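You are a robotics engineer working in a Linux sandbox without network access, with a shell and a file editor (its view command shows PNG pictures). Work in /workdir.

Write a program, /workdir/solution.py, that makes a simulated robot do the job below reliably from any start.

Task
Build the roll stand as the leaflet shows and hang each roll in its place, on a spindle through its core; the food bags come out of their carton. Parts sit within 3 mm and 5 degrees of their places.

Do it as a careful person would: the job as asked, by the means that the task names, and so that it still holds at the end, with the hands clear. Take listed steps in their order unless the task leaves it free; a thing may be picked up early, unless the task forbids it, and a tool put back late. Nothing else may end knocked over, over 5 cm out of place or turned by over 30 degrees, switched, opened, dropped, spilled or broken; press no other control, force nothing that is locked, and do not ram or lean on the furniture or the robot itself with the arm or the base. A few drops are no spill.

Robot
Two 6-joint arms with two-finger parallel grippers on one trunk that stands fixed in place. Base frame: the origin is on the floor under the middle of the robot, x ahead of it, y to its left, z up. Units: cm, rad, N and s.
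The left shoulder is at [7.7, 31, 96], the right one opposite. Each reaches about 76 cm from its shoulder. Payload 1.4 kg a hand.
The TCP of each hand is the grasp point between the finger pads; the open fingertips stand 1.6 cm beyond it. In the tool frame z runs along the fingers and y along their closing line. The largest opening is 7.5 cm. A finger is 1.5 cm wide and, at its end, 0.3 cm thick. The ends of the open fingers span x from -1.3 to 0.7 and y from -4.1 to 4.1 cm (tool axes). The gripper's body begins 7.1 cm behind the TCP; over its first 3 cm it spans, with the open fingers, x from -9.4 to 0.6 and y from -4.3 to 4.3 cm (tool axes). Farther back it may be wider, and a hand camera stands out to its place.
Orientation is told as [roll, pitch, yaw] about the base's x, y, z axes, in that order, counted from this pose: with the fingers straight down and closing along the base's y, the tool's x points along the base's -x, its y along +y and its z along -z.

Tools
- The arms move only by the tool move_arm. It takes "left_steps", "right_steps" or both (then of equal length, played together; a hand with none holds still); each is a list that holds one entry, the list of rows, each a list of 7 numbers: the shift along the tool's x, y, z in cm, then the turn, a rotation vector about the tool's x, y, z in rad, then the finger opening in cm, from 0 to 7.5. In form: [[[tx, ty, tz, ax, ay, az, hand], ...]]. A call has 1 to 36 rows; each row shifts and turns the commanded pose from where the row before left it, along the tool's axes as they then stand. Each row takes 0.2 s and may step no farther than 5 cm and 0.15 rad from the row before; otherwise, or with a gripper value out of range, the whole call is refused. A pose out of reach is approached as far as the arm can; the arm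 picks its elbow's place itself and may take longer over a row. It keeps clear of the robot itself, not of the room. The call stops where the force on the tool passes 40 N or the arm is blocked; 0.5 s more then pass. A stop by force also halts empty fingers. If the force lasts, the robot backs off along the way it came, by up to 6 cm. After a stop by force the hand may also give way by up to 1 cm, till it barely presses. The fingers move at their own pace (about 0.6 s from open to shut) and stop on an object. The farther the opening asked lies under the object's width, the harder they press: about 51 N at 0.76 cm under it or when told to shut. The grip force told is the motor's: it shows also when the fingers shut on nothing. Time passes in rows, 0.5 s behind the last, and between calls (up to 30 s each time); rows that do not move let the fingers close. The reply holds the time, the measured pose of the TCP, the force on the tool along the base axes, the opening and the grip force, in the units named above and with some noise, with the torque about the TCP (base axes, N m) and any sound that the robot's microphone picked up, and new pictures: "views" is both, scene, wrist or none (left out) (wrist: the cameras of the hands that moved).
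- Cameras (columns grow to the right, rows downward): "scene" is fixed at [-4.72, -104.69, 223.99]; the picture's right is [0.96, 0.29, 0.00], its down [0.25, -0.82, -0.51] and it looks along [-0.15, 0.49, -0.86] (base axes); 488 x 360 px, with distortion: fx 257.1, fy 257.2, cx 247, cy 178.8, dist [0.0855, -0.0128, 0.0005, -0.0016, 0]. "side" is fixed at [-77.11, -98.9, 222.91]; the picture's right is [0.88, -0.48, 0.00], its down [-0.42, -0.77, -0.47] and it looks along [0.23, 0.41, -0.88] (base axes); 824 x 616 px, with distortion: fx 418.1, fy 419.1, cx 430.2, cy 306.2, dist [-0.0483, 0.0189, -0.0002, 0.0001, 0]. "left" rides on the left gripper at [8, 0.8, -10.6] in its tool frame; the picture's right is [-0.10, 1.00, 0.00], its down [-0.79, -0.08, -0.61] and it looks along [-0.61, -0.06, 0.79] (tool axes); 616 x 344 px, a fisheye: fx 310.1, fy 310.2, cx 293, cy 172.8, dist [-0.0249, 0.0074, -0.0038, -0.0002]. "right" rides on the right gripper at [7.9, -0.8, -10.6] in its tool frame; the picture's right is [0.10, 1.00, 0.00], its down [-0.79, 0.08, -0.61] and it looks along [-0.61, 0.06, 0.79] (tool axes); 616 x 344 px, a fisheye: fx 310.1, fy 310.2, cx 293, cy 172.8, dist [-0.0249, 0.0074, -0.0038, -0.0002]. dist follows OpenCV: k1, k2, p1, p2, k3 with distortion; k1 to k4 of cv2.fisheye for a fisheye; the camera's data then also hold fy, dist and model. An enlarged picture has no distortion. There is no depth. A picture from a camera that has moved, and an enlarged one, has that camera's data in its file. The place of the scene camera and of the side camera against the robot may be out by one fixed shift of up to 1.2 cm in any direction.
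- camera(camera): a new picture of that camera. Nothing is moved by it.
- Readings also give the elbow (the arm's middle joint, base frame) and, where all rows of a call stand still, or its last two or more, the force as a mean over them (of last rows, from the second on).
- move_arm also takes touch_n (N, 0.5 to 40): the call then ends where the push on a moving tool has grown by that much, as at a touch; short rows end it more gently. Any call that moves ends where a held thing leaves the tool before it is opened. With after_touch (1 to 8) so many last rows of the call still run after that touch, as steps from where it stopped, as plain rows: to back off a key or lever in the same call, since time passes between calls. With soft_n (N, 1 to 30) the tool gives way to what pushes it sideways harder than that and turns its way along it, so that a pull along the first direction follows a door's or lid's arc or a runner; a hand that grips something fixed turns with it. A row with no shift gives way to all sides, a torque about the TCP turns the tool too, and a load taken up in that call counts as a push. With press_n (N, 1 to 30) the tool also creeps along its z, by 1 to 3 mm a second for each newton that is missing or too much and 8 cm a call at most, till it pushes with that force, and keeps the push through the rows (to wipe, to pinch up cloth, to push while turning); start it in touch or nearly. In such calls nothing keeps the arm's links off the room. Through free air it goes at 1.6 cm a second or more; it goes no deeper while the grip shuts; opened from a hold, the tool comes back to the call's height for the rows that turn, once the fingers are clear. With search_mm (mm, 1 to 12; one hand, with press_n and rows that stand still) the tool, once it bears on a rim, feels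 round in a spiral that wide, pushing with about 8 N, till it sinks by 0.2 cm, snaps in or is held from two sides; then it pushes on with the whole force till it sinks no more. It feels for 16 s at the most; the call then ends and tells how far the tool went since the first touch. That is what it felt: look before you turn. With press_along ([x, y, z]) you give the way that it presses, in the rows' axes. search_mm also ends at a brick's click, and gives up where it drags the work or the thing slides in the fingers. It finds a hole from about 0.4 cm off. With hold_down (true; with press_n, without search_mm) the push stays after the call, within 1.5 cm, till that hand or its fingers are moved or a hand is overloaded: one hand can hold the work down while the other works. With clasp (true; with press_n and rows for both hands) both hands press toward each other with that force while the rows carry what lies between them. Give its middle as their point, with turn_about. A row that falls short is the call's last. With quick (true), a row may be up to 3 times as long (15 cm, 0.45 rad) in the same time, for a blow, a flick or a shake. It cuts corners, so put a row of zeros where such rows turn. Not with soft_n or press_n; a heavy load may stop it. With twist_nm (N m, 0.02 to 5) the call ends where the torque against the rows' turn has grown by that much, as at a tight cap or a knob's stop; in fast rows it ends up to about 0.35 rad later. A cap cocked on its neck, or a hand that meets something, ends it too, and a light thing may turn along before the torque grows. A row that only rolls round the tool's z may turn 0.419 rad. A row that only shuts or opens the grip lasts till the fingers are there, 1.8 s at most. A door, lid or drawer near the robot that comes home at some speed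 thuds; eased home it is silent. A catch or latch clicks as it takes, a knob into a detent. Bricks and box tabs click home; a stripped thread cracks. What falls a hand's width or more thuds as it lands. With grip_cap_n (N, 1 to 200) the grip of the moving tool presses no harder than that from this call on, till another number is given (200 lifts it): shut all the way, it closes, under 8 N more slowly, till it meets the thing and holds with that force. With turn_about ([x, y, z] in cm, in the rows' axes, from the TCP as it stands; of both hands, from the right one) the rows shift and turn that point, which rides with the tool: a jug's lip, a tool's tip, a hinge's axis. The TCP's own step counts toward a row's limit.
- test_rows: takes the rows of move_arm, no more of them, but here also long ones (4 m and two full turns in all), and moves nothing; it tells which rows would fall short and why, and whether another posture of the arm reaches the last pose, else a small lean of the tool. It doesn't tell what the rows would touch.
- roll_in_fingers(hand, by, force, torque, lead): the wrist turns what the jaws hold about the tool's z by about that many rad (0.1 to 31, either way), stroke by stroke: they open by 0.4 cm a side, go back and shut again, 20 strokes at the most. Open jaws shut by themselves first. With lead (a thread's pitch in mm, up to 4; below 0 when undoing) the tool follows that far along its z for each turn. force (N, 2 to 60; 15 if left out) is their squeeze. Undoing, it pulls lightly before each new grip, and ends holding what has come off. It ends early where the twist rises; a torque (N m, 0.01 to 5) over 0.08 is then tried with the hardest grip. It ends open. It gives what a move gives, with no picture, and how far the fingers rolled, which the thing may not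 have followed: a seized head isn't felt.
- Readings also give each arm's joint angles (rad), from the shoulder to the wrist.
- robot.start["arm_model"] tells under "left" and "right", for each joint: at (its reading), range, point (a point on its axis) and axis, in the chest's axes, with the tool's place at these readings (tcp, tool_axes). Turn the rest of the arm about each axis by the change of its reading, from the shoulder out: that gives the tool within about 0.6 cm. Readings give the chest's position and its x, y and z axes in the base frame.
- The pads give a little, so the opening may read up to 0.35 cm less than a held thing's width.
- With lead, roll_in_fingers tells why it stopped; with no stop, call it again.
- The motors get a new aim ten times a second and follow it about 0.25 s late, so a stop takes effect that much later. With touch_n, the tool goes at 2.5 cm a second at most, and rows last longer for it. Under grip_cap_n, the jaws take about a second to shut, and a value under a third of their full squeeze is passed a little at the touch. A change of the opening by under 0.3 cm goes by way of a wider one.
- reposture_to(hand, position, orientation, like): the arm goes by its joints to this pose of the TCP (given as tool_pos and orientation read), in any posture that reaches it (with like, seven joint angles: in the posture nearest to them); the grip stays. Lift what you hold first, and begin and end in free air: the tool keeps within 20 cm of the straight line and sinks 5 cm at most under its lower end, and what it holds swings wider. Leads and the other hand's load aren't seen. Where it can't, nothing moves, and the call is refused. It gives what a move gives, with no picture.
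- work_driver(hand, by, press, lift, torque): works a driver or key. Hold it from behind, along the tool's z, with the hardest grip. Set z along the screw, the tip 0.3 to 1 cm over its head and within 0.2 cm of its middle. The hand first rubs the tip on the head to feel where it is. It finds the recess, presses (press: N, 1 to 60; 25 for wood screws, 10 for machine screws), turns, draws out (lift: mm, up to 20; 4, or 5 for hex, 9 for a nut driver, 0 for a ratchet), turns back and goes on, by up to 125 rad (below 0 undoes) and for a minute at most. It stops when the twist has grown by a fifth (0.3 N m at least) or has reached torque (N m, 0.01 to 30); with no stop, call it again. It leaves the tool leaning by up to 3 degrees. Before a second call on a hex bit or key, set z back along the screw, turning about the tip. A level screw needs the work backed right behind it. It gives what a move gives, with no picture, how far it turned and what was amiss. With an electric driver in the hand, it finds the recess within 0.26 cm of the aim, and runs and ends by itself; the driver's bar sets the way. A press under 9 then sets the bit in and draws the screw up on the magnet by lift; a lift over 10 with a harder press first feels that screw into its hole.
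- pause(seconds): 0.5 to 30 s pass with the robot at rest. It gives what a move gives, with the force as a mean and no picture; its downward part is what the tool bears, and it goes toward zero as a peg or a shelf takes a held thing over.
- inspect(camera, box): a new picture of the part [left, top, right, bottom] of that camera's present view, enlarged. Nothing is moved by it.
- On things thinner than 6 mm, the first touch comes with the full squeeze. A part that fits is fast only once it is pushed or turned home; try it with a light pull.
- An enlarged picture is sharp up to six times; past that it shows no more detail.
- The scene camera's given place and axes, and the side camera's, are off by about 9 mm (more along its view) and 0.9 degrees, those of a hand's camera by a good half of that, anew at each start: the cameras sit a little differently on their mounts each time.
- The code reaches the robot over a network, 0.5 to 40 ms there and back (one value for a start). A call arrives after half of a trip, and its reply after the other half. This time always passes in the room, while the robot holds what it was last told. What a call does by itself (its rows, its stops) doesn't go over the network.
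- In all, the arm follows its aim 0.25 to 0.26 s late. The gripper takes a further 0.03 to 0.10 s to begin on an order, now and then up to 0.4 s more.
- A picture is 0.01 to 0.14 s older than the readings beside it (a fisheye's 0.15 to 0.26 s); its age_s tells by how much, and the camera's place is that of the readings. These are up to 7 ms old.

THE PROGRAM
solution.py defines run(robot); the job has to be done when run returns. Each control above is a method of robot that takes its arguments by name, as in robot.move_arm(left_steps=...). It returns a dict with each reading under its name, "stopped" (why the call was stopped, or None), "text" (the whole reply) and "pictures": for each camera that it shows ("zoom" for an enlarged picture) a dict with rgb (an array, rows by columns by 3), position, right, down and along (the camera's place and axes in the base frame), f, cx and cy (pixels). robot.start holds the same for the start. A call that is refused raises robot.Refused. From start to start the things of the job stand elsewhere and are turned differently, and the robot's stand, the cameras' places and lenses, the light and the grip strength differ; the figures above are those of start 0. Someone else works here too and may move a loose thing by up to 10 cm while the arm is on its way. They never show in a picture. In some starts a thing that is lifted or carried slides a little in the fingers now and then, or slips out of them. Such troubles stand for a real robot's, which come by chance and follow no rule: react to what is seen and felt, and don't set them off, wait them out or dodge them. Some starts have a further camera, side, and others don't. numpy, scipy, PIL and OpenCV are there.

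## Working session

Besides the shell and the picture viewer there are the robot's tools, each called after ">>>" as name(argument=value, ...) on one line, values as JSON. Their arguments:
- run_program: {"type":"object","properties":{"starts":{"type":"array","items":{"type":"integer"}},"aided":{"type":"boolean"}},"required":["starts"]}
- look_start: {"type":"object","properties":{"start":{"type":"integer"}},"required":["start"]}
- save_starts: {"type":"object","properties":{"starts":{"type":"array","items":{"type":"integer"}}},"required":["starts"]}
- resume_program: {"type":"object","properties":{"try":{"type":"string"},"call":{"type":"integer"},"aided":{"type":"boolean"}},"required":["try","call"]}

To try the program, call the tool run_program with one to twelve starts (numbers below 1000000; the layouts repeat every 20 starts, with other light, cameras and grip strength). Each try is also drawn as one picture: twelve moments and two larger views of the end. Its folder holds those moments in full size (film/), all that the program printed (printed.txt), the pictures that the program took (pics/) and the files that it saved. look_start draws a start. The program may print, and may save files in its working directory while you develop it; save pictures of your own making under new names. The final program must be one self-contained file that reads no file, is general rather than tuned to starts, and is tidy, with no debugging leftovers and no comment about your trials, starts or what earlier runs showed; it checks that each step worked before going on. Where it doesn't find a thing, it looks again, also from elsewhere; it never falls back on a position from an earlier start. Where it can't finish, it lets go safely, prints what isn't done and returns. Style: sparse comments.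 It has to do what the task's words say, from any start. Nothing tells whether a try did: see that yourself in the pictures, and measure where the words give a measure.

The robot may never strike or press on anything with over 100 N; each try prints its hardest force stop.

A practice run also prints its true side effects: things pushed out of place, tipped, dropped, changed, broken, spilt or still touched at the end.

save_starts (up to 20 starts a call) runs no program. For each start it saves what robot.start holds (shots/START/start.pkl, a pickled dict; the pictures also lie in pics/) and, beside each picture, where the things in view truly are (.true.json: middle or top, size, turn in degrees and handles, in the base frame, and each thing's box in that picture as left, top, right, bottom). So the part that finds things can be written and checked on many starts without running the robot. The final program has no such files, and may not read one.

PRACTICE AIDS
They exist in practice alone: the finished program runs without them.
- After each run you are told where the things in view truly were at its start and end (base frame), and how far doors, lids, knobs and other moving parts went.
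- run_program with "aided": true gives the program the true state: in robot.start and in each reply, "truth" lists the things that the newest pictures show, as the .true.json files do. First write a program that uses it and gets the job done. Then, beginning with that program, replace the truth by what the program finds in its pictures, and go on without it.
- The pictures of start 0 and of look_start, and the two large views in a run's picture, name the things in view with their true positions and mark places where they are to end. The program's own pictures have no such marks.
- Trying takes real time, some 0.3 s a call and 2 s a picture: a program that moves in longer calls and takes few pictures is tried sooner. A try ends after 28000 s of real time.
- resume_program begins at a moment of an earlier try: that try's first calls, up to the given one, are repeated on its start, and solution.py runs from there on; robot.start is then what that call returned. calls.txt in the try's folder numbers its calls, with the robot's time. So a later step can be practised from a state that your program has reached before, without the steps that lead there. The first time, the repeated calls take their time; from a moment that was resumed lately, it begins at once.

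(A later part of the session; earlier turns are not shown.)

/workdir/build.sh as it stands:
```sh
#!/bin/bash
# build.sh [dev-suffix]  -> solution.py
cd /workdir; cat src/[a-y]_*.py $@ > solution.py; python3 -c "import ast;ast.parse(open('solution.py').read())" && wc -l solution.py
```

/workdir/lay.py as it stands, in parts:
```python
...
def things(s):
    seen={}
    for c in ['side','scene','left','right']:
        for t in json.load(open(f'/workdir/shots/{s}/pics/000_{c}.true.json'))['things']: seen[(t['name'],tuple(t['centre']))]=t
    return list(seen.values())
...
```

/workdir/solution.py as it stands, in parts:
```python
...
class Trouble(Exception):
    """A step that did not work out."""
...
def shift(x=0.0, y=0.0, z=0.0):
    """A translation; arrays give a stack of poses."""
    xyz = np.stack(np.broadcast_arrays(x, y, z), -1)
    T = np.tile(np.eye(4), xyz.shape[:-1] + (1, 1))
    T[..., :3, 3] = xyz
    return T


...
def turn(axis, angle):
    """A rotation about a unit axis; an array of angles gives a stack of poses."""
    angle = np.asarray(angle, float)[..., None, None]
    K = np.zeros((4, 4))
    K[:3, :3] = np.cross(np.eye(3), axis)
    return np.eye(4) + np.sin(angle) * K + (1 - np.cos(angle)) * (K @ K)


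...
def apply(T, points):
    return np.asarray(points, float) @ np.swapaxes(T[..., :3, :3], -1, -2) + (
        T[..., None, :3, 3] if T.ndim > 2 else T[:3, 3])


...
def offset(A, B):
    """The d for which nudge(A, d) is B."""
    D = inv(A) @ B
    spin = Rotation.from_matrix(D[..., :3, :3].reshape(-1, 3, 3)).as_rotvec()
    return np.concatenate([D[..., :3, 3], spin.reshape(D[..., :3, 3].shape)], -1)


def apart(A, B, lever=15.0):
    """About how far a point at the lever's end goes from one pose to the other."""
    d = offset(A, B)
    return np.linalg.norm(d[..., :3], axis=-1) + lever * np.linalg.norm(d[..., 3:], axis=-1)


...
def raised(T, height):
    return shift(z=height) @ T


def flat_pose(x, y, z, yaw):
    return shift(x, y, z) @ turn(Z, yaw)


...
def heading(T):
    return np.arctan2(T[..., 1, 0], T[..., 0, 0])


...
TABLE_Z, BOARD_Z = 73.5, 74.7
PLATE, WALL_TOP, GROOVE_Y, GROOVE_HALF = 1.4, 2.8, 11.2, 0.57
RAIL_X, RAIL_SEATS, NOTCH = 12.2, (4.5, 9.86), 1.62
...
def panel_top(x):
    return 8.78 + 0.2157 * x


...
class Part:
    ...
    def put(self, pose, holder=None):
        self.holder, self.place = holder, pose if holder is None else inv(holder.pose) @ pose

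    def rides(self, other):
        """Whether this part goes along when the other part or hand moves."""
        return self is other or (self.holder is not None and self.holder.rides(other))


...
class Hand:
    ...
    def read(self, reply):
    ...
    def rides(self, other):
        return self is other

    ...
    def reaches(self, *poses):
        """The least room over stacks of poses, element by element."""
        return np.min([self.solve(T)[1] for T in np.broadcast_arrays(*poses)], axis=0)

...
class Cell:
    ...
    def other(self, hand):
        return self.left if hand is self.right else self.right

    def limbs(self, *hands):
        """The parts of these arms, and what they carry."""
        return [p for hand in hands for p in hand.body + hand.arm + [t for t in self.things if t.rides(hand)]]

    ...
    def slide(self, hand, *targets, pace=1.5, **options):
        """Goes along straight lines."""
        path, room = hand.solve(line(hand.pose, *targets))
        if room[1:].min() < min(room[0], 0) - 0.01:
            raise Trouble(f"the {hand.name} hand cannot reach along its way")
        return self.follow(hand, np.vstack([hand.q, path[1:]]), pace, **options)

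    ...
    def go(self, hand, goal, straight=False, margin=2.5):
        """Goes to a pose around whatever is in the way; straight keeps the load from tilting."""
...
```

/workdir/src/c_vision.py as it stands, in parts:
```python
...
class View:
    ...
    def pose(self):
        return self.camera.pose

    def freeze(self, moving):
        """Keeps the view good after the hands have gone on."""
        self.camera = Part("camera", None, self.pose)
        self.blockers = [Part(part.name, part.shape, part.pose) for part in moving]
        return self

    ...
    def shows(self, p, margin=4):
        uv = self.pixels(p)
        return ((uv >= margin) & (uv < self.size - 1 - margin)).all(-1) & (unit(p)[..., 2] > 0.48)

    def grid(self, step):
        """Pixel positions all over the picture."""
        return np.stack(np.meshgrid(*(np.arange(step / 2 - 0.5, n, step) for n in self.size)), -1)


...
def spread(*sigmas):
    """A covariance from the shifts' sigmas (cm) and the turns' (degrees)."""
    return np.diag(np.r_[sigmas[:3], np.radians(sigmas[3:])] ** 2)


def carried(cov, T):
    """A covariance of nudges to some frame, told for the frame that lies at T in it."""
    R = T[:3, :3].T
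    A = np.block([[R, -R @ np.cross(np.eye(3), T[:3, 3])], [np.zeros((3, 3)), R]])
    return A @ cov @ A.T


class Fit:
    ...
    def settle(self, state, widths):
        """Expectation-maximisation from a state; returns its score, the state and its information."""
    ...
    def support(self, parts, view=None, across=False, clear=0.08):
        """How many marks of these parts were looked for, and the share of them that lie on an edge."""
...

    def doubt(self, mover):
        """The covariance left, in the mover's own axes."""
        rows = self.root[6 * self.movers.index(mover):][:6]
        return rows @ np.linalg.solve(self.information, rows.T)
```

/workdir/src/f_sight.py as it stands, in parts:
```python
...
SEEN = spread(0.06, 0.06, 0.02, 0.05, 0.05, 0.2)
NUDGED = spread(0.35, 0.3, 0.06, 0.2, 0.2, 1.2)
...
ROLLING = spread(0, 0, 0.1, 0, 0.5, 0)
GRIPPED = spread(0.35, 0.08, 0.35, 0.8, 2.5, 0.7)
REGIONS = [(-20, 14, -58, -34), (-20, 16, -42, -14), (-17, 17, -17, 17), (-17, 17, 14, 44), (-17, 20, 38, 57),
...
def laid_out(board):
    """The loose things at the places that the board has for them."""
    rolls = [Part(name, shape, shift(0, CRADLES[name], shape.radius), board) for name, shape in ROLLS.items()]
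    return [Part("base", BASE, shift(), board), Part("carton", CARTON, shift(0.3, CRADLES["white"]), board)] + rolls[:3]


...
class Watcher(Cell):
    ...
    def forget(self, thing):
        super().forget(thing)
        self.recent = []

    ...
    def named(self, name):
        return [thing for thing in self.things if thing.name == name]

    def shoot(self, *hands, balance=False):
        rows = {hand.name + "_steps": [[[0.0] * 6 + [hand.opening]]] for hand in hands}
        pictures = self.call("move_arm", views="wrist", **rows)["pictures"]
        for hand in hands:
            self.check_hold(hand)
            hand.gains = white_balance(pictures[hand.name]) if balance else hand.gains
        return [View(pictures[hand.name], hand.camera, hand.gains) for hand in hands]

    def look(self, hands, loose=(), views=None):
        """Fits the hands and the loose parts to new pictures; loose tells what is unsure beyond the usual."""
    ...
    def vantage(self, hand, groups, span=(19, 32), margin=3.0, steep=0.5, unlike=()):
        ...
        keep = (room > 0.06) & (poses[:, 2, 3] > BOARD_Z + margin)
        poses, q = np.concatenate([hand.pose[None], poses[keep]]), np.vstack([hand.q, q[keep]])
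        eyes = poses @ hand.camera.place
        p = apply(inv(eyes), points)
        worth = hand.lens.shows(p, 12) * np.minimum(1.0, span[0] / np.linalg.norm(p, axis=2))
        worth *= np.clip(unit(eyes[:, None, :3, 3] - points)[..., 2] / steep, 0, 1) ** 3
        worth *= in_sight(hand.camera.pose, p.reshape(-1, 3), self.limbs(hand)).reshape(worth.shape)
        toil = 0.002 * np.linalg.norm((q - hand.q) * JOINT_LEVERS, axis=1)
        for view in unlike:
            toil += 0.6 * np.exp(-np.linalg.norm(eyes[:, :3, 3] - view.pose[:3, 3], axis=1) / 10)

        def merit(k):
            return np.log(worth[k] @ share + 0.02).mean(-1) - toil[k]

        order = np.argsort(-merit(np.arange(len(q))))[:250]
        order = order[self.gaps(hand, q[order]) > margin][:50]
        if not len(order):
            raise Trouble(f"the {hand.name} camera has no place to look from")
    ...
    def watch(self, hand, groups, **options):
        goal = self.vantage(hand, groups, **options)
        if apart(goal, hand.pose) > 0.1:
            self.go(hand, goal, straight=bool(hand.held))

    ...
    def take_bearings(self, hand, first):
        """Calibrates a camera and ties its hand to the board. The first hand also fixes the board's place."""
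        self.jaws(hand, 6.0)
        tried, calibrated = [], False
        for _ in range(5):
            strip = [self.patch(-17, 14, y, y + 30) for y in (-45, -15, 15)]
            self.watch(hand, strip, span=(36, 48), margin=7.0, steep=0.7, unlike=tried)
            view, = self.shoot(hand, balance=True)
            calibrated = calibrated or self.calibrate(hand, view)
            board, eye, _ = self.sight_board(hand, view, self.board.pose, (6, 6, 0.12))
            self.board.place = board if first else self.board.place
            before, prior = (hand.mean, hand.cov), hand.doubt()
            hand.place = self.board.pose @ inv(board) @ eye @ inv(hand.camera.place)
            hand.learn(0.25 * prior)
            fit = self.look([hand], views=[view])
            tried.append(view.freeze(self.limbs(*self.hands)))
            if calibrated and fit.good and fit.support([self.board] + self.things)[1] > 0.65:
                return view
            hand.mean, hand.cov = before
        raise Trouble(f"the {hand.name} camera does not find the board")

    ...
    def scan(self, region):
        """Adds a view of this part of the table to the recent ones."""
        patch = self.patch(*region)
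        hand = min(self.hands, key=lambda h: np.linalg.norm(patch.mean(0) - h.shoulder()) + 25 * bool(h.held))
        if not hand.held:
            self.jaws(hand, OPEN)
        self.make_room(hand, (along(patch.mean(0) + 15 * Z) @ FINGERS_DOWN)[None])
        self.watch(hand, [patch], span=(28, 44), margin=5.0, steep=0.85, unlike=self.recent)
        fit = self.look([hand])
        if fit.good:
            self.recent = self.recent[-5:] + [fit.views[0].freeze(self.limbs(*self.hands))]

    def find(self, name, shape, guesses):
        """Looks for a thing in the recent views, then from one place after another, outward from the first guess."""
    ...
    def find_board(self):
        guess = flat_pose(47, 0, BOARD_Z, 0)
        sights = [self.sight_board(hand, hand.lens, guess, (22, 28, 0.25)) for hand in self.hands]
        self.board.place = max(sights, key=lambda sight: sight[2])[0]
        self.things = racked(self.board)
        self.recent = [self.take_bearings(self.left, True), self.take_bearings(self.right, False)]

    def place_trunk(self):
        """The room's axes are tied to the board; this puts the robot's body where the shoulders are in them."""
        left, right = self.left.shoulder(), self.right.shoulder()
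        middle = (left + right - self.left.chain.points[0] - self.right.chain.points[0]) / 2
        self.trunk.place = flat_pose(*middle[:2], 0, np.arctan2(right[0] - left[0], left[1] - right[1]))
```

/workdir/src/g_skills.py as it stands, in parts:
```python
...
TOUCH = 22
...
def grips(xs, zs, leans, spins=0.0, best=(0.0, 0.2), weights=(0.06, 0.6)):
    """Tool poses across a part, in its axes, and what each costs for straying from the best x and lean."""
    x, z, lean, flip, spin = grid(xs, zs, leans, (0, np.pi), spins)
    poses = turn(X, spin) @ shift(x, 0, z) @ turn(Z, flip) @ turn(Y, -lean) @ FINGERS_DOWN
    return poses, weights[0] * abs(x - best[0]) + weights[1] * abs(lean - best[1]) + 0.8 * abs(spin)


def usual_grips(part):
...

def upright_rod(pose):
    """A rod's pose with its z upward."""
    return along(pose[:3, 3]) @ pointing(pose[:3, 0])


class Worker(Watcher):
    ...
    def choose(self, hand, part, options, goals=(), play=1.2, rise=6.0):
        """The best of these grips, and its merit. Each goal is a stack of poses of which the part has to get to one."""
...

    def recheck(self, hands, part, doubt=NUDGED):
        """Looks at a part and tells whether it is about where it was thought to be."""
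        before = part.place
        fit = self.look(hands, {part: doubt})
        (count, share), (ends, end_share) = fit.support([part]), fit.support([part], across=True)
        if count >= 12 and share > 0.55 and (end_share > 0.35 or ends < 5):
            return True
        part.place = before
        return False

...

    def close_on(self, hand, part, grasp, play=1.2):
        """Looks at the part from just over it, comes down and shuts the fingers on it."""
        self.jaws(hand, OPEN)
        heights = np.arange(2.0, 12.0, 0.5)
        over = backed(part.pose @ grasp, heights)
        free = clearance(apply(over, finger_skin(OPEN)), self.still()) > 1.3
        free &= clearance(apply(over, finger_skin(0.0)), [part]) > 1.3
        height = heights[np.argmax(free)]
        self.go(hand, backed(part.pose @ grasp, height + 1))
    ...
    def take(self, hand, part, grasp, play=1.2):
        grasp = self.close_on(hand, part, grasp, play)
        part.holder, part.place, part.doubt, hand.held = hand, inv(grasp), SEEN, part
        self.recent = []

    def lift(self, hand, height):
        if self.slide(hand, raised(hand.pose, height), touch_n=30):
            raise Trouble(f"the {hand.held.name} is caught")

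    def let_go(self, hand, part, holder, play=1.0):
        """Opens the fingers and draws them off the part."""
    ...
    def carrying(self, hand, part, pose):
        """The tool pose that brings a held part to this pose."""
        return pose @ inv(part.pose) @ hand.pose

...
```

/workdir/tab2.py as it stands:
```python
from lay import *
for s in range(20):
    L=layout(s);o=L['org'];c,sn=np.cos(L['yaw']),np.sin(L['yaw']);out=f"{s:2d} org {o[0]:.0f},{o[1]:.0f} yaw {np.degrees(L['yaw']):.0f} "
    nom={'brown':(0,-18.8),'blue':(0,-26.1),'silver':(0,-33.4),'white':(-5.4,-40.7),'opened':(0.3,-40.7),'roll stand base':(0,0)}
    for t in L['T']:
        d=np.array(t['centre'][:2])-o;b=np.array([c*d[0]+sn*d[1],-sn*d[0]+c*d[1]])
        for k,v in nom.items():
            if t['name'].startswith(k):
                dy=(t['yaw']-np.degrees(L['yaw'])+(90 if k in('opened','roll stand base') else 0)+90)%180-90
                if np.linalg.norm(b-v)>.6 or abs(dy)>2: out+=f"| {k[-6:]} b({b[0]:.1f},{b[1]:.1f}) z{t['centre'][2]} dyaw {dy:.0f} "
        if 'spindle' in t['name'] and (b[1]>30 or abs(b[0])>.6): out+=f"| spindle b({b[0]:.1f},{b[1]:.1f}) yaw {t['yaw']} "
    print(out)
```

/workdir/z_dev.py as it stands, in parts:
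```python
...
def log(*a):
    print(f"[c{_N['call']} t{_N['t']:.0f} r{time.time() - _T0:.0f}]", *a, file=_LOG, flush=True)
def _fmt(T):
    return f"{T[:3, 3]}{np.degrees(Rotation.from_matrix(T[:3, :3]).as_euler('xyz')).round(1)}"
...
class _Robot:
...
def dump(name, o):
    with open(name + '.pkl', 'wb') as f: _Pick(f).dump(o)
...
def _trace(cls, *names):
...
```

```bash
cd /workdir && cat z_dev.py z_survey.py lay.py mont.py && python3 tab2.py && ls start0/pics runs
```

```text
# ================================================================ development only
import pickle, time, traceback, os
np.set_printoptions(precision=2, suppress=True, linewidth=200)
_T0 = time.time(); _LOG = open("log.txt", "w"); _N = dict(call=0, look=0, t=0.0); _TRUTH = {}
def log(*a):
    print(f"[c{_N['call']} t{_N['t']:.0f} r{time.time() - _T0:.0f}]", *a, file=_LOG, flush=True)
def _fmt(T):
    return f"{T[:3, 3]}{np.degrees(Rotation.from_matrix(T[:3, :3]).as_euler('xyz')).round(1)}"
def _d(d):
    return f"{d[:3]}{np.degrees(d[3:]).round(1)}"
class _Robot:
    def __init__(self, robot): self._r = robot; self.start = robot.start; self.Refused = robot.Refused
    def __getattr__(self, name):
        def f(**kw):
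            r = getattr(self._r, name)(**kw); _N['call'] += 1; _N['t'] = r.get('t', _N['t'])
            if 'truth' in r:
                tr = r['truth']; _TRUTH['now'] = tr['things'] if isinstance(tr, dict) else tr
            for k, p in r.get('pictures', {}).items(): _N['pic_' + k] = p
            odd = [l for l in r['text'].split('\n') if not l.startswith(('left_', 'right_', 't:', 'chest', 'left joints', 'right joints')) and l.strip()]
            if name == 'move_arm' and (r['stopped'] or (odd and not r.get('pictures'))): log('   reply', r['stopped'], odd)
            return r
        return f
def _overlay(view, parts, wanted):
    m = outline(view, parts, wanted); im = cv2.resize((255 * np.clip(view.rgb[..., ::-1] / 255, 0, 1) ** 0.7).astype(np.uint8), None, fx=1.5, fy=1.5, interpolation=cv2.INTER_CUBIC)
    if len(m['uv']):
        pl, me = edges_near(view, m, 4, 3); hit = ((np.abs(pl) < 1.3) & (me > 0.06)).any(1)
        for uv, h in zip(m['uv'], hit):
            cv2.circle(im, tuple(((uv + .5) * 24 - 8).astype(int)), 13, (0, 255, 0) if h else (0, 0, 255), -1, cv2.LINE_AA, 4)
    return im
class _Pick(pickle.Pickler):
    def persistent_id(self, o):
        if isinstance(o, _Robot): return 'robot'
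        if isinstance(o, Shape):
            for k, v in _SHAPES.items():
                if v is o: return k
        if isinstance(o, type) and o.__name__ in globals() and globals()[o.__name__] is o and o.__module__ == Part.__module__: return 'class:' + o.__name__
    def reducer_override(self, o):
        if isinstance(o, View): return _blank, (View,), {k: (v.astype(np.uint8) if k == 'rgb' else v) for k, v in {**o.__dict__, 'rgb': o.rgb.clip(0, 255).round()}.items() if k not in ('colours', 'akin')}
        return NotImplemented
_blank = object.__new__
_SHAPES = {**{k: v for k, v in globals().items() if isinstance(v, Shape)}, **{'roll:' + k: v for k, v in ROLLS.items()}, **{f'finger:{k}': v for k, v in FINGERS.items()}}
def dump(name, o):
    with open(name + '.pkl', 'wb') as f: _Pick(f).dump(o)
_fit_init = Fit.__init__
def _fit(self, views, parts, wanted, doubts, *a, **k):
    t = time.time(); _N['look'] += 1; n = _N['look']
    if KEEP: dump(f"fit{n:03d}", dict(views=views, parts=parts, wanted=wanted, doubts=doubts))
    _fit_init(self, views, parts, wanted, doubts, *a, **k)
    log(f" fit{n} {time.time() - t:.1f}s all", [(c, round(s, 2)) for c, s in (self.support(wanted, v) for v in views)])
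    for m, o in zip(self.movers, self.origins):
        ps = [p for p in wanted if p.rides(m)] if isinstance(m, Part) else []
        sup = [(c, round(s, 2)) for c, s in (self.support(ps), self.support(ps, across=True))] if ps else ''
        log(f"    {m.name} moved {_d(offset(o, m.place))} sd {_d(np.sqrt(np.diag(self.doubt(m))))} {sup}")
    cv2.imwrite(f"fit{n:03d}.jpg", np.vstack([cv2.resize(i, (924, i.shape[0] * 924 // i.shape[1])) for i in (_overlay(v, parts, wanted) for v in views)]), [cv2.IMWRITE_JPEG_QUALITY, 85])
Fit.__init__ = _fit
KEEP = True
def _trace(cls, *names):
    for name in names:
        def wrap_(f, name=name):
            def g(self, *a, **k):
                def show(x): return x.name if hasattr(x, 'name') else _fmt(x) if isinstance(x, np.ndarray) and x.shape == (4, 4) else f"{x:.2f}" if isinstance(x, float) else x if isinstance(x, (str, int, bool)) else '.'
                log(name, *map(show, a), {kk: show(v) for kk, v in k.items()} or '')
                try: r = f(self, *a, **k)
                except Trouble as e:
                    log('  !!', name, e); raise
                if name in ('settle', 'slide', 'go'):
                    h = a[0]; tg = [x for x in a[1:] if isinstance(x, np.ndarray)][-1]
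                    log('    ->', r or '', 'off', _d(offset(tg, h.pose) @ block_diag(tg[:3, :3].T, tg[:3, :3].T)), 'F', h.force, 'w', h.width)
                elif name == 'jaws': log('    -> w', a[0].width)
                elif isinstance(r, (float, bool, str)): log('    ->', r)
                return r
            return g
        if hasattr(cls, name): setattr(cls, name, wrap_(getattr(cls, name)))
_trace(Watcher,'go','park','calibrate','find_board','watch')
def run(robot):
    c=Watcher(_Robot(robot));views=[]
    try:
        c.find_board()
        c.jaws(c.right,7.5);c.jaws(c.left,7.5)
        for h,reg in((c.right,(-17,17,-17,17)),(c.right,(-20,16,-42,-14)),(c.right,(-22,14,-58,-34)),(c.left,(-17,17,-17,17)),(c.left,(-15,15,16,45)),(c.left,(-15,20,40,57))):
            c.watch(h,[c.patch(*reg)],span=(30,42),margin=6.,steep=.9)
            f=c.look([h],{c.things[0]:LYING});views.append(f.views[0].freeze(c.limbs(*c.hands)))
        dump('survey',dict(cell=c,views=views))
    except Exception: log(traceback.format_exc());print(traceback.format_exc()[-600:])
import json,numpy as np
def things(s):
    seen={}
    for c in ['side','scene','left','right']:
        for t in json.load(open(f'/workdir/shots/{s}/pics/000_{c}.true.json'))['things']: seen[(t['name'],tuple(t['centre']))]=t
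    return list(seen.values())
def layout(s):
    T=things(s)
    pan=sorted([t['centre'] for t in T if 'panel' in t['name']],key=lambda c:-c[1])
    br=[t['centre'] for t in T if 'brown' in t['name']][0]
    d=np.array(pan[0])-br;yaw=np.arctan2(-d[0],d[1])
    c,sn=np.cos(yaw),np.sin(yaw)
    org=np.array(pan[0][:2])-42.5*np.array([-sn,c])
    b=[t for t in T if 'stand base' in t['name']][0]
    byaw=np.radians((b['yaw']+90+90)%180-90)
    if np.hypot(*(np.array(b['centre'][:2])-org))<0.5: byaw=yaw
    return dict(org=org,yaw=yaw,base=np.array(b['centre'][:2]),byaw=byaw,T=T)
import sys,cv2,numpy as np
def mont(paths,cols,out,scale=1.0,labels=None):
    ims=[cv2.imread(p) if isinstance(p,str) else p for p in paths]
    ims=[cv2.resize(i,None,fx=scale,fy=scale,interpolation=cv2.INTER_CUBIC if scale>1 else cv2.INTER_AREA) for i in ims]
    h=max(i.shape[0] for i in ims);w=max(i.shape[1] for i in ims)
    rows=(len(ims)+cols-1)//cols
    M=np.zeros((rows*h,cols*w,3),np.uint8)
    for k,i in enumerate(ims):
        r,c=divmod(k,cols);M[r*h:r*h+i.shape[0],c*w:c*w+i.shape[1]]=i
        lab=labels[k] if labels else (paths[k].split('/')[-1] if isinstance(paths[k],str) else str(k))
        cv2.putText(M,lab,(c*w+4,r*h+14),cv2.FONT_HERSHEY_SIMPLEX,0.45,(0,255,255),1)
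    cv2.imwrite(out,M)
if __name__=='__main__':
    mont(sys.argv[4:],int(sys.argv[2]),sys.argv[1],float(sys.argv[3]))
 0 org 56,0 yaw 0 
 1 org 43,6 yaw 3 | silver b(-4.7,-33.4) z76.5 dyaw -1 
 2 org 47,-8 yaw 3 | spindle b(1.0,50.6) yaw 2.0 
 3 org 52,2 yaw 2 
 4 org 43,-1 yaw 2 | white b(-9.0,-48.7) z75.5 dyaw -11 
 5 org 46,2 yaw -1 | d base b(-0.3,2.6) z76.1 dyaw -1 
 6 org 46,8 yaw 0 | white b(-11.0,-52.3) z75.5 dyaw -7 
 7 org 52,-14 yaw 1 | white b(-8.0,-50.3) z75.6 dyaw 1 
 8 org 48,-3 yaw -2 | white b(-2.4,-51.5) z75.6 dyaw -8 
 9 org 35,11 yaw 0 | blue b(7.3,-25.9) z76.5 dyaw 1 
10 org 41,-13 yaw -0 | white b(-14.9,-39.5) z76.7 dyaw 88 | blue b(4.5,-26.5) z76.5 dyaw 10 
11 org 51,11 yaw -2 | white b(-4.8,-51.5) z75.5 dyaw -13 
12 org 46,12 yaw -2 | silver b(7.3,-33.8) z76.5 dyaw -0 
13 org 52,2 yaw 2 | white b(-8.1,-51.9) z75.5 dyaw -7 
14 org 47,-5 yaw -1 | d base b(-3.1,0.7) z76.1 dyaw -1 | silver b(-4.3,-33.3) z76.5 dyaw 1 
15 org 51,-7 yaw 3 | d base b(-3.6,0.9) z76.1 dyaw -89 | spindle b(7.9,51.8) yaw 165.0 
16 org 45,-2 yaw -0 | blue b(-2.9,-30.9) z76.5 dyaw -16 | silver b(-4.1,-51.6) z75.3 dyaw -10 
17 org 54,0 yaw -0 | white b(1.0,-47.9) z75.5 dyaw 5 | blue b(6.4,-26.4) z76.5 dyaw 0 | silver b(-6.5,-33.1) z76.5 dyaw 6 
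18 org 51,3 yaw 3 
19 org 34,-5 yaw -0 | white b(-14.6,-41.3) z76.7 dyaw -86 | silver b(-0.6,-48.1) z75.3 dyaw -5 
runs:
002_start1
003_start0
004_start0
005_start1
006_start10
007_start4
008_start12
008_start3
008_start4
009_start20
009_start23
009_start26
009_start33
010_start40
010_start58
011_start0
011_start2
012_start10
012_start15
012_start16
012_start17
012_start19

start0/pics:
000_left.json
000_left.png
000_right.json
000_right.png
000_scene.json
000_scene.png
000_side.json
000_side.png
```

View /workdir/start0/pics/000_side.png

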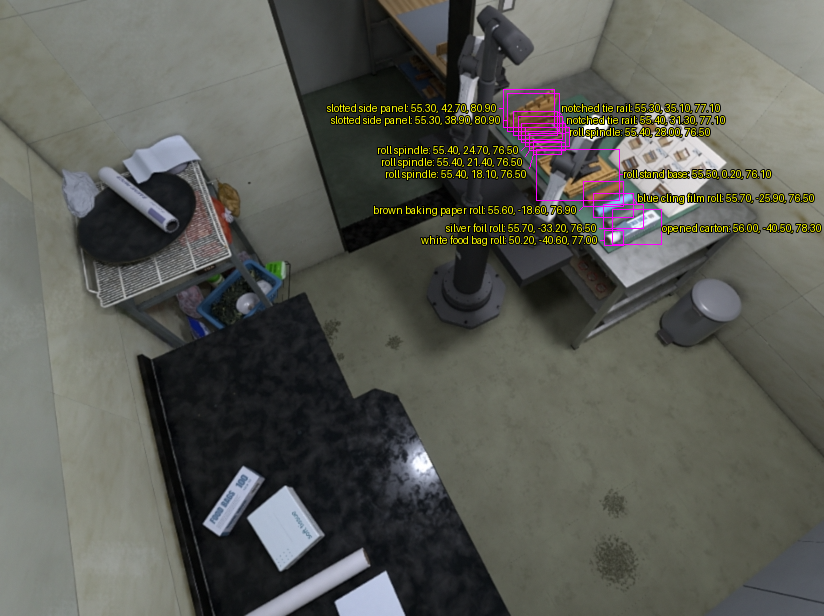

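```bash
cd /workdir && python3 - <<'E'
import re
p='src/g_skills.py';s=open(p).read()
old=s[s.index('    def recheck('):s.index('    def close_on(')]
new='''    def recheck(self, hands, doubts):
        """Looks at parts and tells whether each is about where it was thought to be. Wider doubts get a second go."""
        views, movers = self.shoot(*hands), [*doubts, *hands]
        before = [mover.place for mover in movers]
        for scale in (1, 9):
            fit = self.look(hands, {part: scale * doubt for part, doubt in doubts.items()}, views)
            if all(fit.shows(part) for part in doubts):
                return True
            for mover, place in zip(movers, before):
                mover.place = place
        return False

    def lose(self, part, why):
        for thing in [t for t in self.things if t.rides(part)]:
            thing.put(thing.pose, self.board)
            self.forget(thing)
        raise Trouble(why)

    def confirm(self, hand, part):
        """Makes sure of a part's pose, if need be from other places. Tells whether the hand has stayed put."""
        if self.recheck([hand], {part: NUDGED}):
            return True
        eyes = [hand.camera.pose]
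        for _ in range(2):
            self.watch(hand, ends_of(part), span=(22, 34), steep=0.8, unlike=eyes)
            eyes.append(hand.camera.pose)
            if self.recheck([hand], {part: NUDGED}):
                return False
        self.lose(part, f"the {part.name} is not where it was")

'''
s=s.replace(old,new)
s=s.replace('''def upright_rod(pose):''','''def ends_of(part):
    """Points on each end of a part."""
    skin = part.shape.skin
    return [apply(part.pose, skin[side * skin[:, 0] > 0.6 * part.shape.high[0]][::3]) for side in (-1, 1)]


def in_fingers(part):
    return carried(GRIPPED, part.place)


def upright_rod(pose):''')
open(p,'w').write(s)
p='src/f_sight.py';s=open(p).read()
s=s.replace('''        for view in unlike:
            toil += 0.6 * np.exp(-np.linalg.norm(eyes[:, :3, 3] - view.pose[:3, 3], axis=1) / 10)''','''        for eye in unlike:
            toil += 0.6 * np.exp(-np.linalg.norm(eyes[:, :3, 3] - eye[:3, 3], axis=1) / 10)''')
s=s.replace("tried.append(view.freeze(self.limbs(*self.hands)))","tried.append(view.freeze(self.limbs(*self.hands)).pose)")
s=s.replace("unlike=self.recent)","unlike=[view.pose for view in self.recent])")
s=s.replace("GRIPPED = spread(0.35, 0.08, 0.35, 0.8, 2.5, 0.7)","GRIPPED = spread(0.3, 0.08, 0.3, 0.8, 2.0, 0.7)")
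open(p,'w').write(s)
p='src/c_vision.py';s=open(p).read()
s=s.replace('''    def doubt(self, mover):
        """The covariance left''','''    def shows(self, part):
        """Whether a part's edges were found, those across its length too."""
        (count, share), (ends, end_share) = self.support([part]), self.support([part], across=True)
        return count >= 12 and share > 0.55 and (end_share > 0.35 or ends < 5)

    def doubt(self, mover):
        """The covariance left''')
open(p,'w').write(s)
E
cat > src/h_job.py <<'E'


# ---------------------------------------------------------------- the stand

class Seat:
    """A place in the stand: the poses, in the base's axes, in which a part fills it, and how deep its way in is."""

    def __init__(self, label, name, places, depth):
        self.label, self.name, self.places, self.depth = label, name, places, depth
        self.part = None


ACROSS = turn(Z, [np.pi / 2, -np.pi / 2])


class Builder(Worker):
    """Puts the stand together."""

    def __init__(self, robot):
        super().__init__(robot)
        self.grooves = [Seat(f"{side} panel", "panel", shift(0, [y], PLATE), WALL_TOP - PLATE)
                        for side, y in (("right", -GROOVE_Y), ("left", GROOVE_Y))]
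        self.notches = [Seat(f"{end} rail", "rail", shift(x, 0, PLATE + z - NOTCH) @ ACROSS, panel_top(x) - z + NOTCH)
                        for end, x, z in zip(("front", "rear"), (-RAIL_X, RAIL_X), RAIL_SEATS)]
        self.seats = self.grooves + self.notches

    def survey(self):
        self.find_board()
        self.place_trunk()
        for guess in laid_out(self.board):
            self.find(guess.name, guess.shape, [guess.place])
        self.base, = self.named("base")
        if not -0.75 * np.pi < heading(self.base.pose) <= 0.25 * np.pi:
            self.base.place = self.base.place @ turn(Z, np.pi)
        self.home = self.base.place

    def seat_of(self, part):
        return next((seat for seat in self.seats if seat.part is part), None)

    def align(self, hand, seat, place, height, doubts):
        """Holds the part over its seat, as both cameras see it."""
        part = hand.held
        for _ in range(4):
            aim = self.carrying(hand, part, self.base.pose @ raised(place, height))
            self.settle(hand, aim, 0.12 if height < seat.depth + 1 else 0.4, 14)
            if not self.recheck([hand, self.other(hand)], doubts):
                raise Trouble(f"the {part.name} does not show over its place")
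            if apart(part.pose, self.base.pose @ raised(place, height), 14) < (0.25 if height < seat.depth + 1 else 1.0):
                return

    def insert(self, hand, seat):
        part, observer = hand.held, self.other(hand)
        tools = self.carrying(hand, part, self.base.pose @ seat.places)
        place = seat.places[hand.reaches(tools, raised(tools, seat.depth + 3)).argmax()]
        self.go(hand, self.carrying(hand, part, self.base.pose @ raised(place, seat.depth + 3)), straight=True)
        x, z = grid((10.5, 12, 13.5), (-1, 1, 3))
        mouth = np.c_[x, 0 * x, z + seat.depth]
        self.watch(observer, [apply(self.base.pose @ place, mouth * (side, 1, 1) + (0, y, 0))
                              for side in (-1, 1) for y in (-0.6, 0.6)], span=(22, 36), steep=0.35)
        doubts = {part: in_fingers(part), self.base: NUDGED}
        for attempt in range(3):
            self.align(hand, seat, place, seat.depth + 3, doubts)
            self.align(hand, seat, place, seat.depth + 0.5, {part: 0.25 * doubts[part], self.base: 4 * SEEN})
            self.slide(hand, self.carrying(hand, part, self.base.pose @ raised(place, -0.25)), free=False, touch_n=TOUCH)
            self.recheck([hand, observer], doubts)
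            miss = offset(self.base.pose @ place, part.pose)
            if abs(miss[2]) + 12 * abs(miss[4]) < 0.6:
                self.let_go(hand, part, self.base)
                part.place, part.doubt, seat.part = place, None, part
                return
            self.slide(hand, raised(hand.pose, seat.depth + 1 - miss[2]))
        raise Trouble(f"the {seat.label} does not go in")

    def offers(self, seat, sources):
        """The ways to fill a seat, best first: merit, hand, part and grip."""
        ways = []
        for part, hand in itertools.product(sources, self.hands):
            grasp, merit = self.choose(hand, part, usual_grips(part), [self.base.pose @ seat.places])
            ways.append((merit - 0.8 * bool(self.seat_of(part)), hand, part, grasp))
        return sorted(ways, key=lambda way: -way[0])

    def drag(self, place):
        """Slides the stand to this place on the board, by its front rail."""
        rail = self.notches[0].part
        options = grips((-1, 0, 1), 2.1, np.arange(-0.2, 0.71, 0.1))
        goal = self.board.pose @ place @ rail.place
        (grasp, merit), hand = max(((self.choose(h, rail, options, [goal[None]]), h) for h in self.hands), key=lambda w: w[0][1])
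        if grasp is None:
            raise Trouble("no hand can move the stand")
        grasp = self.close_on(hand, rail, grasp)
        self.base.put(self.base.pose, hand)
        self.slide(hand, self.carrying(hand, self.base, self.board.pose @ place), pace=0.8, free=False)
        self.base.put(flat_pose(*self.base.pose[:2, 3], BOARD_Z, heading(self.base.pose)), self.board)
        self.let_go(hand, rail, self.base)
        self.recheck([hand], {self.base: NUDGED})

    def fill(self, seat, twin):
        """Fills a seat. The twin seat serves to pass a part from hand to hand, and as a handle to bring it nearer."""
        sources = [part for part in self.named(seat.name) if not self.seat_of(part)][:1] + [twin.part] * bool(twin.part)
        here, plans = self.base.place, []
        for pull in (0, 3, 6, 9, 12) if seat is self.notches[1] else (0,):
            self.base.place = shift(-pull) @ self.home if pull else here
            merit, *way = self.offers(seat, sources)[0]
            plans.append((merit - 0.08 * pull - 0.3 * bool(pull), self.base.place, way))
            if merit > 1.5:
                break
        self.base.place = here
        merit, place, (hand, part, grasp) = max(plans, key=lambda plan: plan[0])
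        if merit < 0.3 and not twin.part:
            return self.fill(twin, seat)
        if grasp is None:
            raise Trouble(f"no hand can bring the {seat.label} to its place")
        if apart(place, here) > 2:
            return self.drag(place)
        source = self.seat_of(part)
        self.take(hand, part, grasp)
        if source:
            source.part = None
        self.lift(hand, source.depth + 1.5 if source else 3.5)
        self.insert(hand, seat)

    def build(self):
        for pair in (self.grooves, self.notches):
            while not all(seat.part for seat in pair):
                self.fill(*(pair if not pair[0].part else pair[::-1]))
        if apart(self.base.place, self.home) > 2:
            self.drag(self.home)
E
cat > z_run.py <<'E'
_trace(Builder,'go','park','calibrate','find_board','watch','slide','settle','jaws','find','scan','try_place','close_on','take','let_go','insert','align','drag','fill','recheck')
def _truth(c):
    for t in _TRUTH.get('now',[]):
        log('   truth',{k:v for k,v in t.items() if k not in('box','size','handles')})
_ins=Builder.insert
def _i(self,hand,seat):
    _ins(self,hand,seat);dump('cell_'+seat.label.replace(' ','_'),dict(cell=self))
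Builder.insert=_i
def run(robot):
    c=Builder(_Robot(robot))
    try:
        c.survey()
        for t in c.things[8:]: log(t.name,_fmt(t.place))
        c.build()
    except Exception: log(traceback.format_exc());print(traceback.format_exc()[-500:])
    print([s.label for s in c.seats if s.part],_N['call'],_N['t'],round(time.time()-_T0))
E
./build.sh z_dev.py z_run.py; python3 -c "
import solution"; rm -f log.txt
```

```text
1744 solution.py
```

>>> run_program(starts=[1,3])

```text
start 1: the program ran to its end; ended at 197 s after 111 calls; force stops 0; side effects: rs rail1 is still touched; picture: runs/013_start1/film.png
truly, at the start (base frame, cm): roll stand base middle [42.8, 6.2, 76.1], turned -87.0 degrees; slotted side panel middle [40.6, 48.6, 80.9], turned 3.0 degrees; notched tie rail middle [41.0, 41.0, 77.1], turned 3.0 degrees; slotted side panel middle [40.8, 44.8, 80.9], turned 3.0 degrees; notched tie rail middle [41.2, 37.2, 77.1], turned 3.0 degrees; roll spindle middle [41.4, 33.9, 76.5], turned 3.0 degrees; white food bag roll middle [39.4, -34.8, 77.0], turned 3.0 degrees; roll spindle middle [41.5, 30.6, 76.5], turned 3.0 degrees; blue cling film roll middle [44.1, -19.9, 76.5], turned 3.0 degrees; roll spindle middle [41.7, 27.3, 76.5], turned 3.0 degrees; brown baking paper roll middle [43.7, -12.6, 76.9], turned 3.0 degrees; roll spindle middle [41.9, 24.0, 76.5], turned 3.0 degrees; silver foil roll middle [39.7, -27.4, 76.5], turned 2.0 degrees; green parts board middle [53.3, 6.7, 75.1], turned -87.0 degrees; opened carton middle [45.1, -34.5, 78.3], turned -87.0 degrees
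truly, at the end (base frame, cm): roll stand base middle [42.8, 6.2, 76.1], turned -87.0 degrees; slotted side panel middle [42.2, 17.3, 82.4], turned 3.0 degrees; notched tie rail middle [41.0, 41.0, 77.1], turned 3.0 degrees; slotted side panel middle [43.3, -5.0, 82.4], turned 3.0 degrees; notched tie rail middle [41.0, 37.2, 80.4], turned 3.0 degrees; roll spindle middle [41.4, 33.9, 76.5], turned 3.0 degrees; white food bag roll middle [39.4, -34.8, 77.0], turned 3.0 degrees; roll spindle middle [41.5, 30.6, 76.5], turned 3.0 degrees; blue cling film roll middle [44.1, -19.9, 76.5], turned 3.0 degrees; roll spindle middle [41.7, 27.3, 76.5], turned 3.0 degrees; brown baking paper roll middle [43.7, -12.6, 76.9], turned 3.0 degrees; roll spindle middle [41.9, 24.0, 76.5], turned 3.0 degrees; silver foil roll middle [39.7, -27.4, 76.5], turned 2.0 degrees; green parts board middle [53.3, 6.7, 75.1], turned -87.0 degrees; opened carton middle [45.1, -34.5, 78.3], turned -87.0 degrees
k)
             ~^^^^^^^^^^^^^^^
  File "solution.py", line 970, in go
    self.make_room(hand, goal[None])
    ~~~~~~~~~~~~~~^^^^^^^^^^^^^^^^^^
  File "solution.py", line 986, in make_room
    self.park(other)
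    ~~~~~~~~~^^^^^^^
  File "solution.py", line 1718, in g
    try: r = f(self, *a, **k)
             ~^^^^^^^^^^^^^^^
  File "solution.py", line 997, in park
    raise Trouble(f"the {hand.name} hand cannot get out of the way")
<run_path>.Trouble: the right hand cannot get out of the way

['right panel', 'left panel'] 111 196.6 297

start 3: the program ran to its end; ended at 128 s after 66 calls; force stops 0; side effects: rs cheek1 is still touched; picture: runs/013_start3/film.png
truly, at the start (base frame, cm): roll stand base middle [51.7, 2.3, 76.1], turned -88.0 degrees; slotted side panel middle [49.9, 44.8, 80.9], turned 2.0 degrees; notched tie rail middle [50.2, 37.2, 77.1], turned 2.0 degrees; slotted side panel middle [50.1, 41.0, 80.9], turned 2.0 degrees; notched tie rail middle [50.4, 33.4, 77.1], turned 2.0 degrees; roll spindle middle [50.5, 30.1, 76.5], turned 2.0 degrees; white food bag roll middle [48.0, -38.6, 77.0], turned 2.0 degrees; roll spindle middle [50.7, 26.8, 76.5], turned 2.0 degrees; blue cling film roll middle [52.8, -23.7, 76.5], turned 2.0 degrees; roll spindle middle [50.8, 23.5, 76.5], turned 2.0 degrees; brown baking paper roll middle [52.5, -16.4, 76.9], turned 2.0 degrees; roll spindle middle [51.0, 20.2, 76.5], turned 2.0 degrees; silver foil roll middle [53.1, -31.0, 76.5], turned 2.0 degrees; opened carton middle [53.7, -38.3, 78.3], turned -88.0 degrees; green parts board middle [62.2, 2.8, 75.1], turned -88.0 degrees
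truly, at the end (base frame, cm): roll stand base middle [51.7, 2.3, 76.1], turned -88.0 degrees; slotted side panel middle [49.9, 44.8, 80.9], turned 2.0 degrees; notched tie rail middle [50.2, 37.2, 77.1], turned 2.0 degrees; slotted side panel middle [52.3, -8.9, 84.0], turned 2.0 degrees; notched tie rail middle [50.4, 33.4, 77.1], turned 2.0 degrees; roll spindle middle [50.5, 30.1, 76.5], turned 2.0 degrees; white food bag roll middle [48.0, -38.6, 77.0], turned 2.0 degrees; roll spindle middle [50.7, 26.8, 76.5], turned 2.0 degrees; blue cling film roll middle [52.8, -23.7, 76.5], turned 2.0 degrees; roll spindle middle [50.8, 23.5, 76.5], turned 2.0 degrees; brown baking paper roll middle [52.5, -16.4, 76.9], turned 2.0 degrees; roll spindle middle [51.0, 20.2, 76.5], turned 2.0 degrees; silver foil roll middle [53.1, -31.0, 76.5], turned 2.0 degrees; green parts board middle [62.2, 2.8, 75.1], turned -88.0 degrees; opened carton middle [53.7, -38.3, 78.3], turned -88.0 degrees; roll stand leaflet middle [81.0, -18.4, 88.0], turned -88.0 degrees
^^^^^^^^^
  File "solution.py", line 1646, in fill
    self.insert(hand, seat)
    ~~~~~~~~~~~^^^^^^^^^^^^
  File "solution.py", line 1735, in _i
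    _ins(self,hand,seat);dump('cell_'+seat.label.replace(' ','_'),dict(cell=self))
    ~~~~^^^^^^^^^^^^^^^^
  File "solution.py", line 1718, in g
    try: r = f(self, *a, **k)
             ~^^^^^^^^^^^^^^^
  File "solution.py", line 1598, in insert
    raise Trouble(f"the {seat.label} does not go in")
<run_path>.Trouble: the right panel does not go in

[] 66 127.8 179
```

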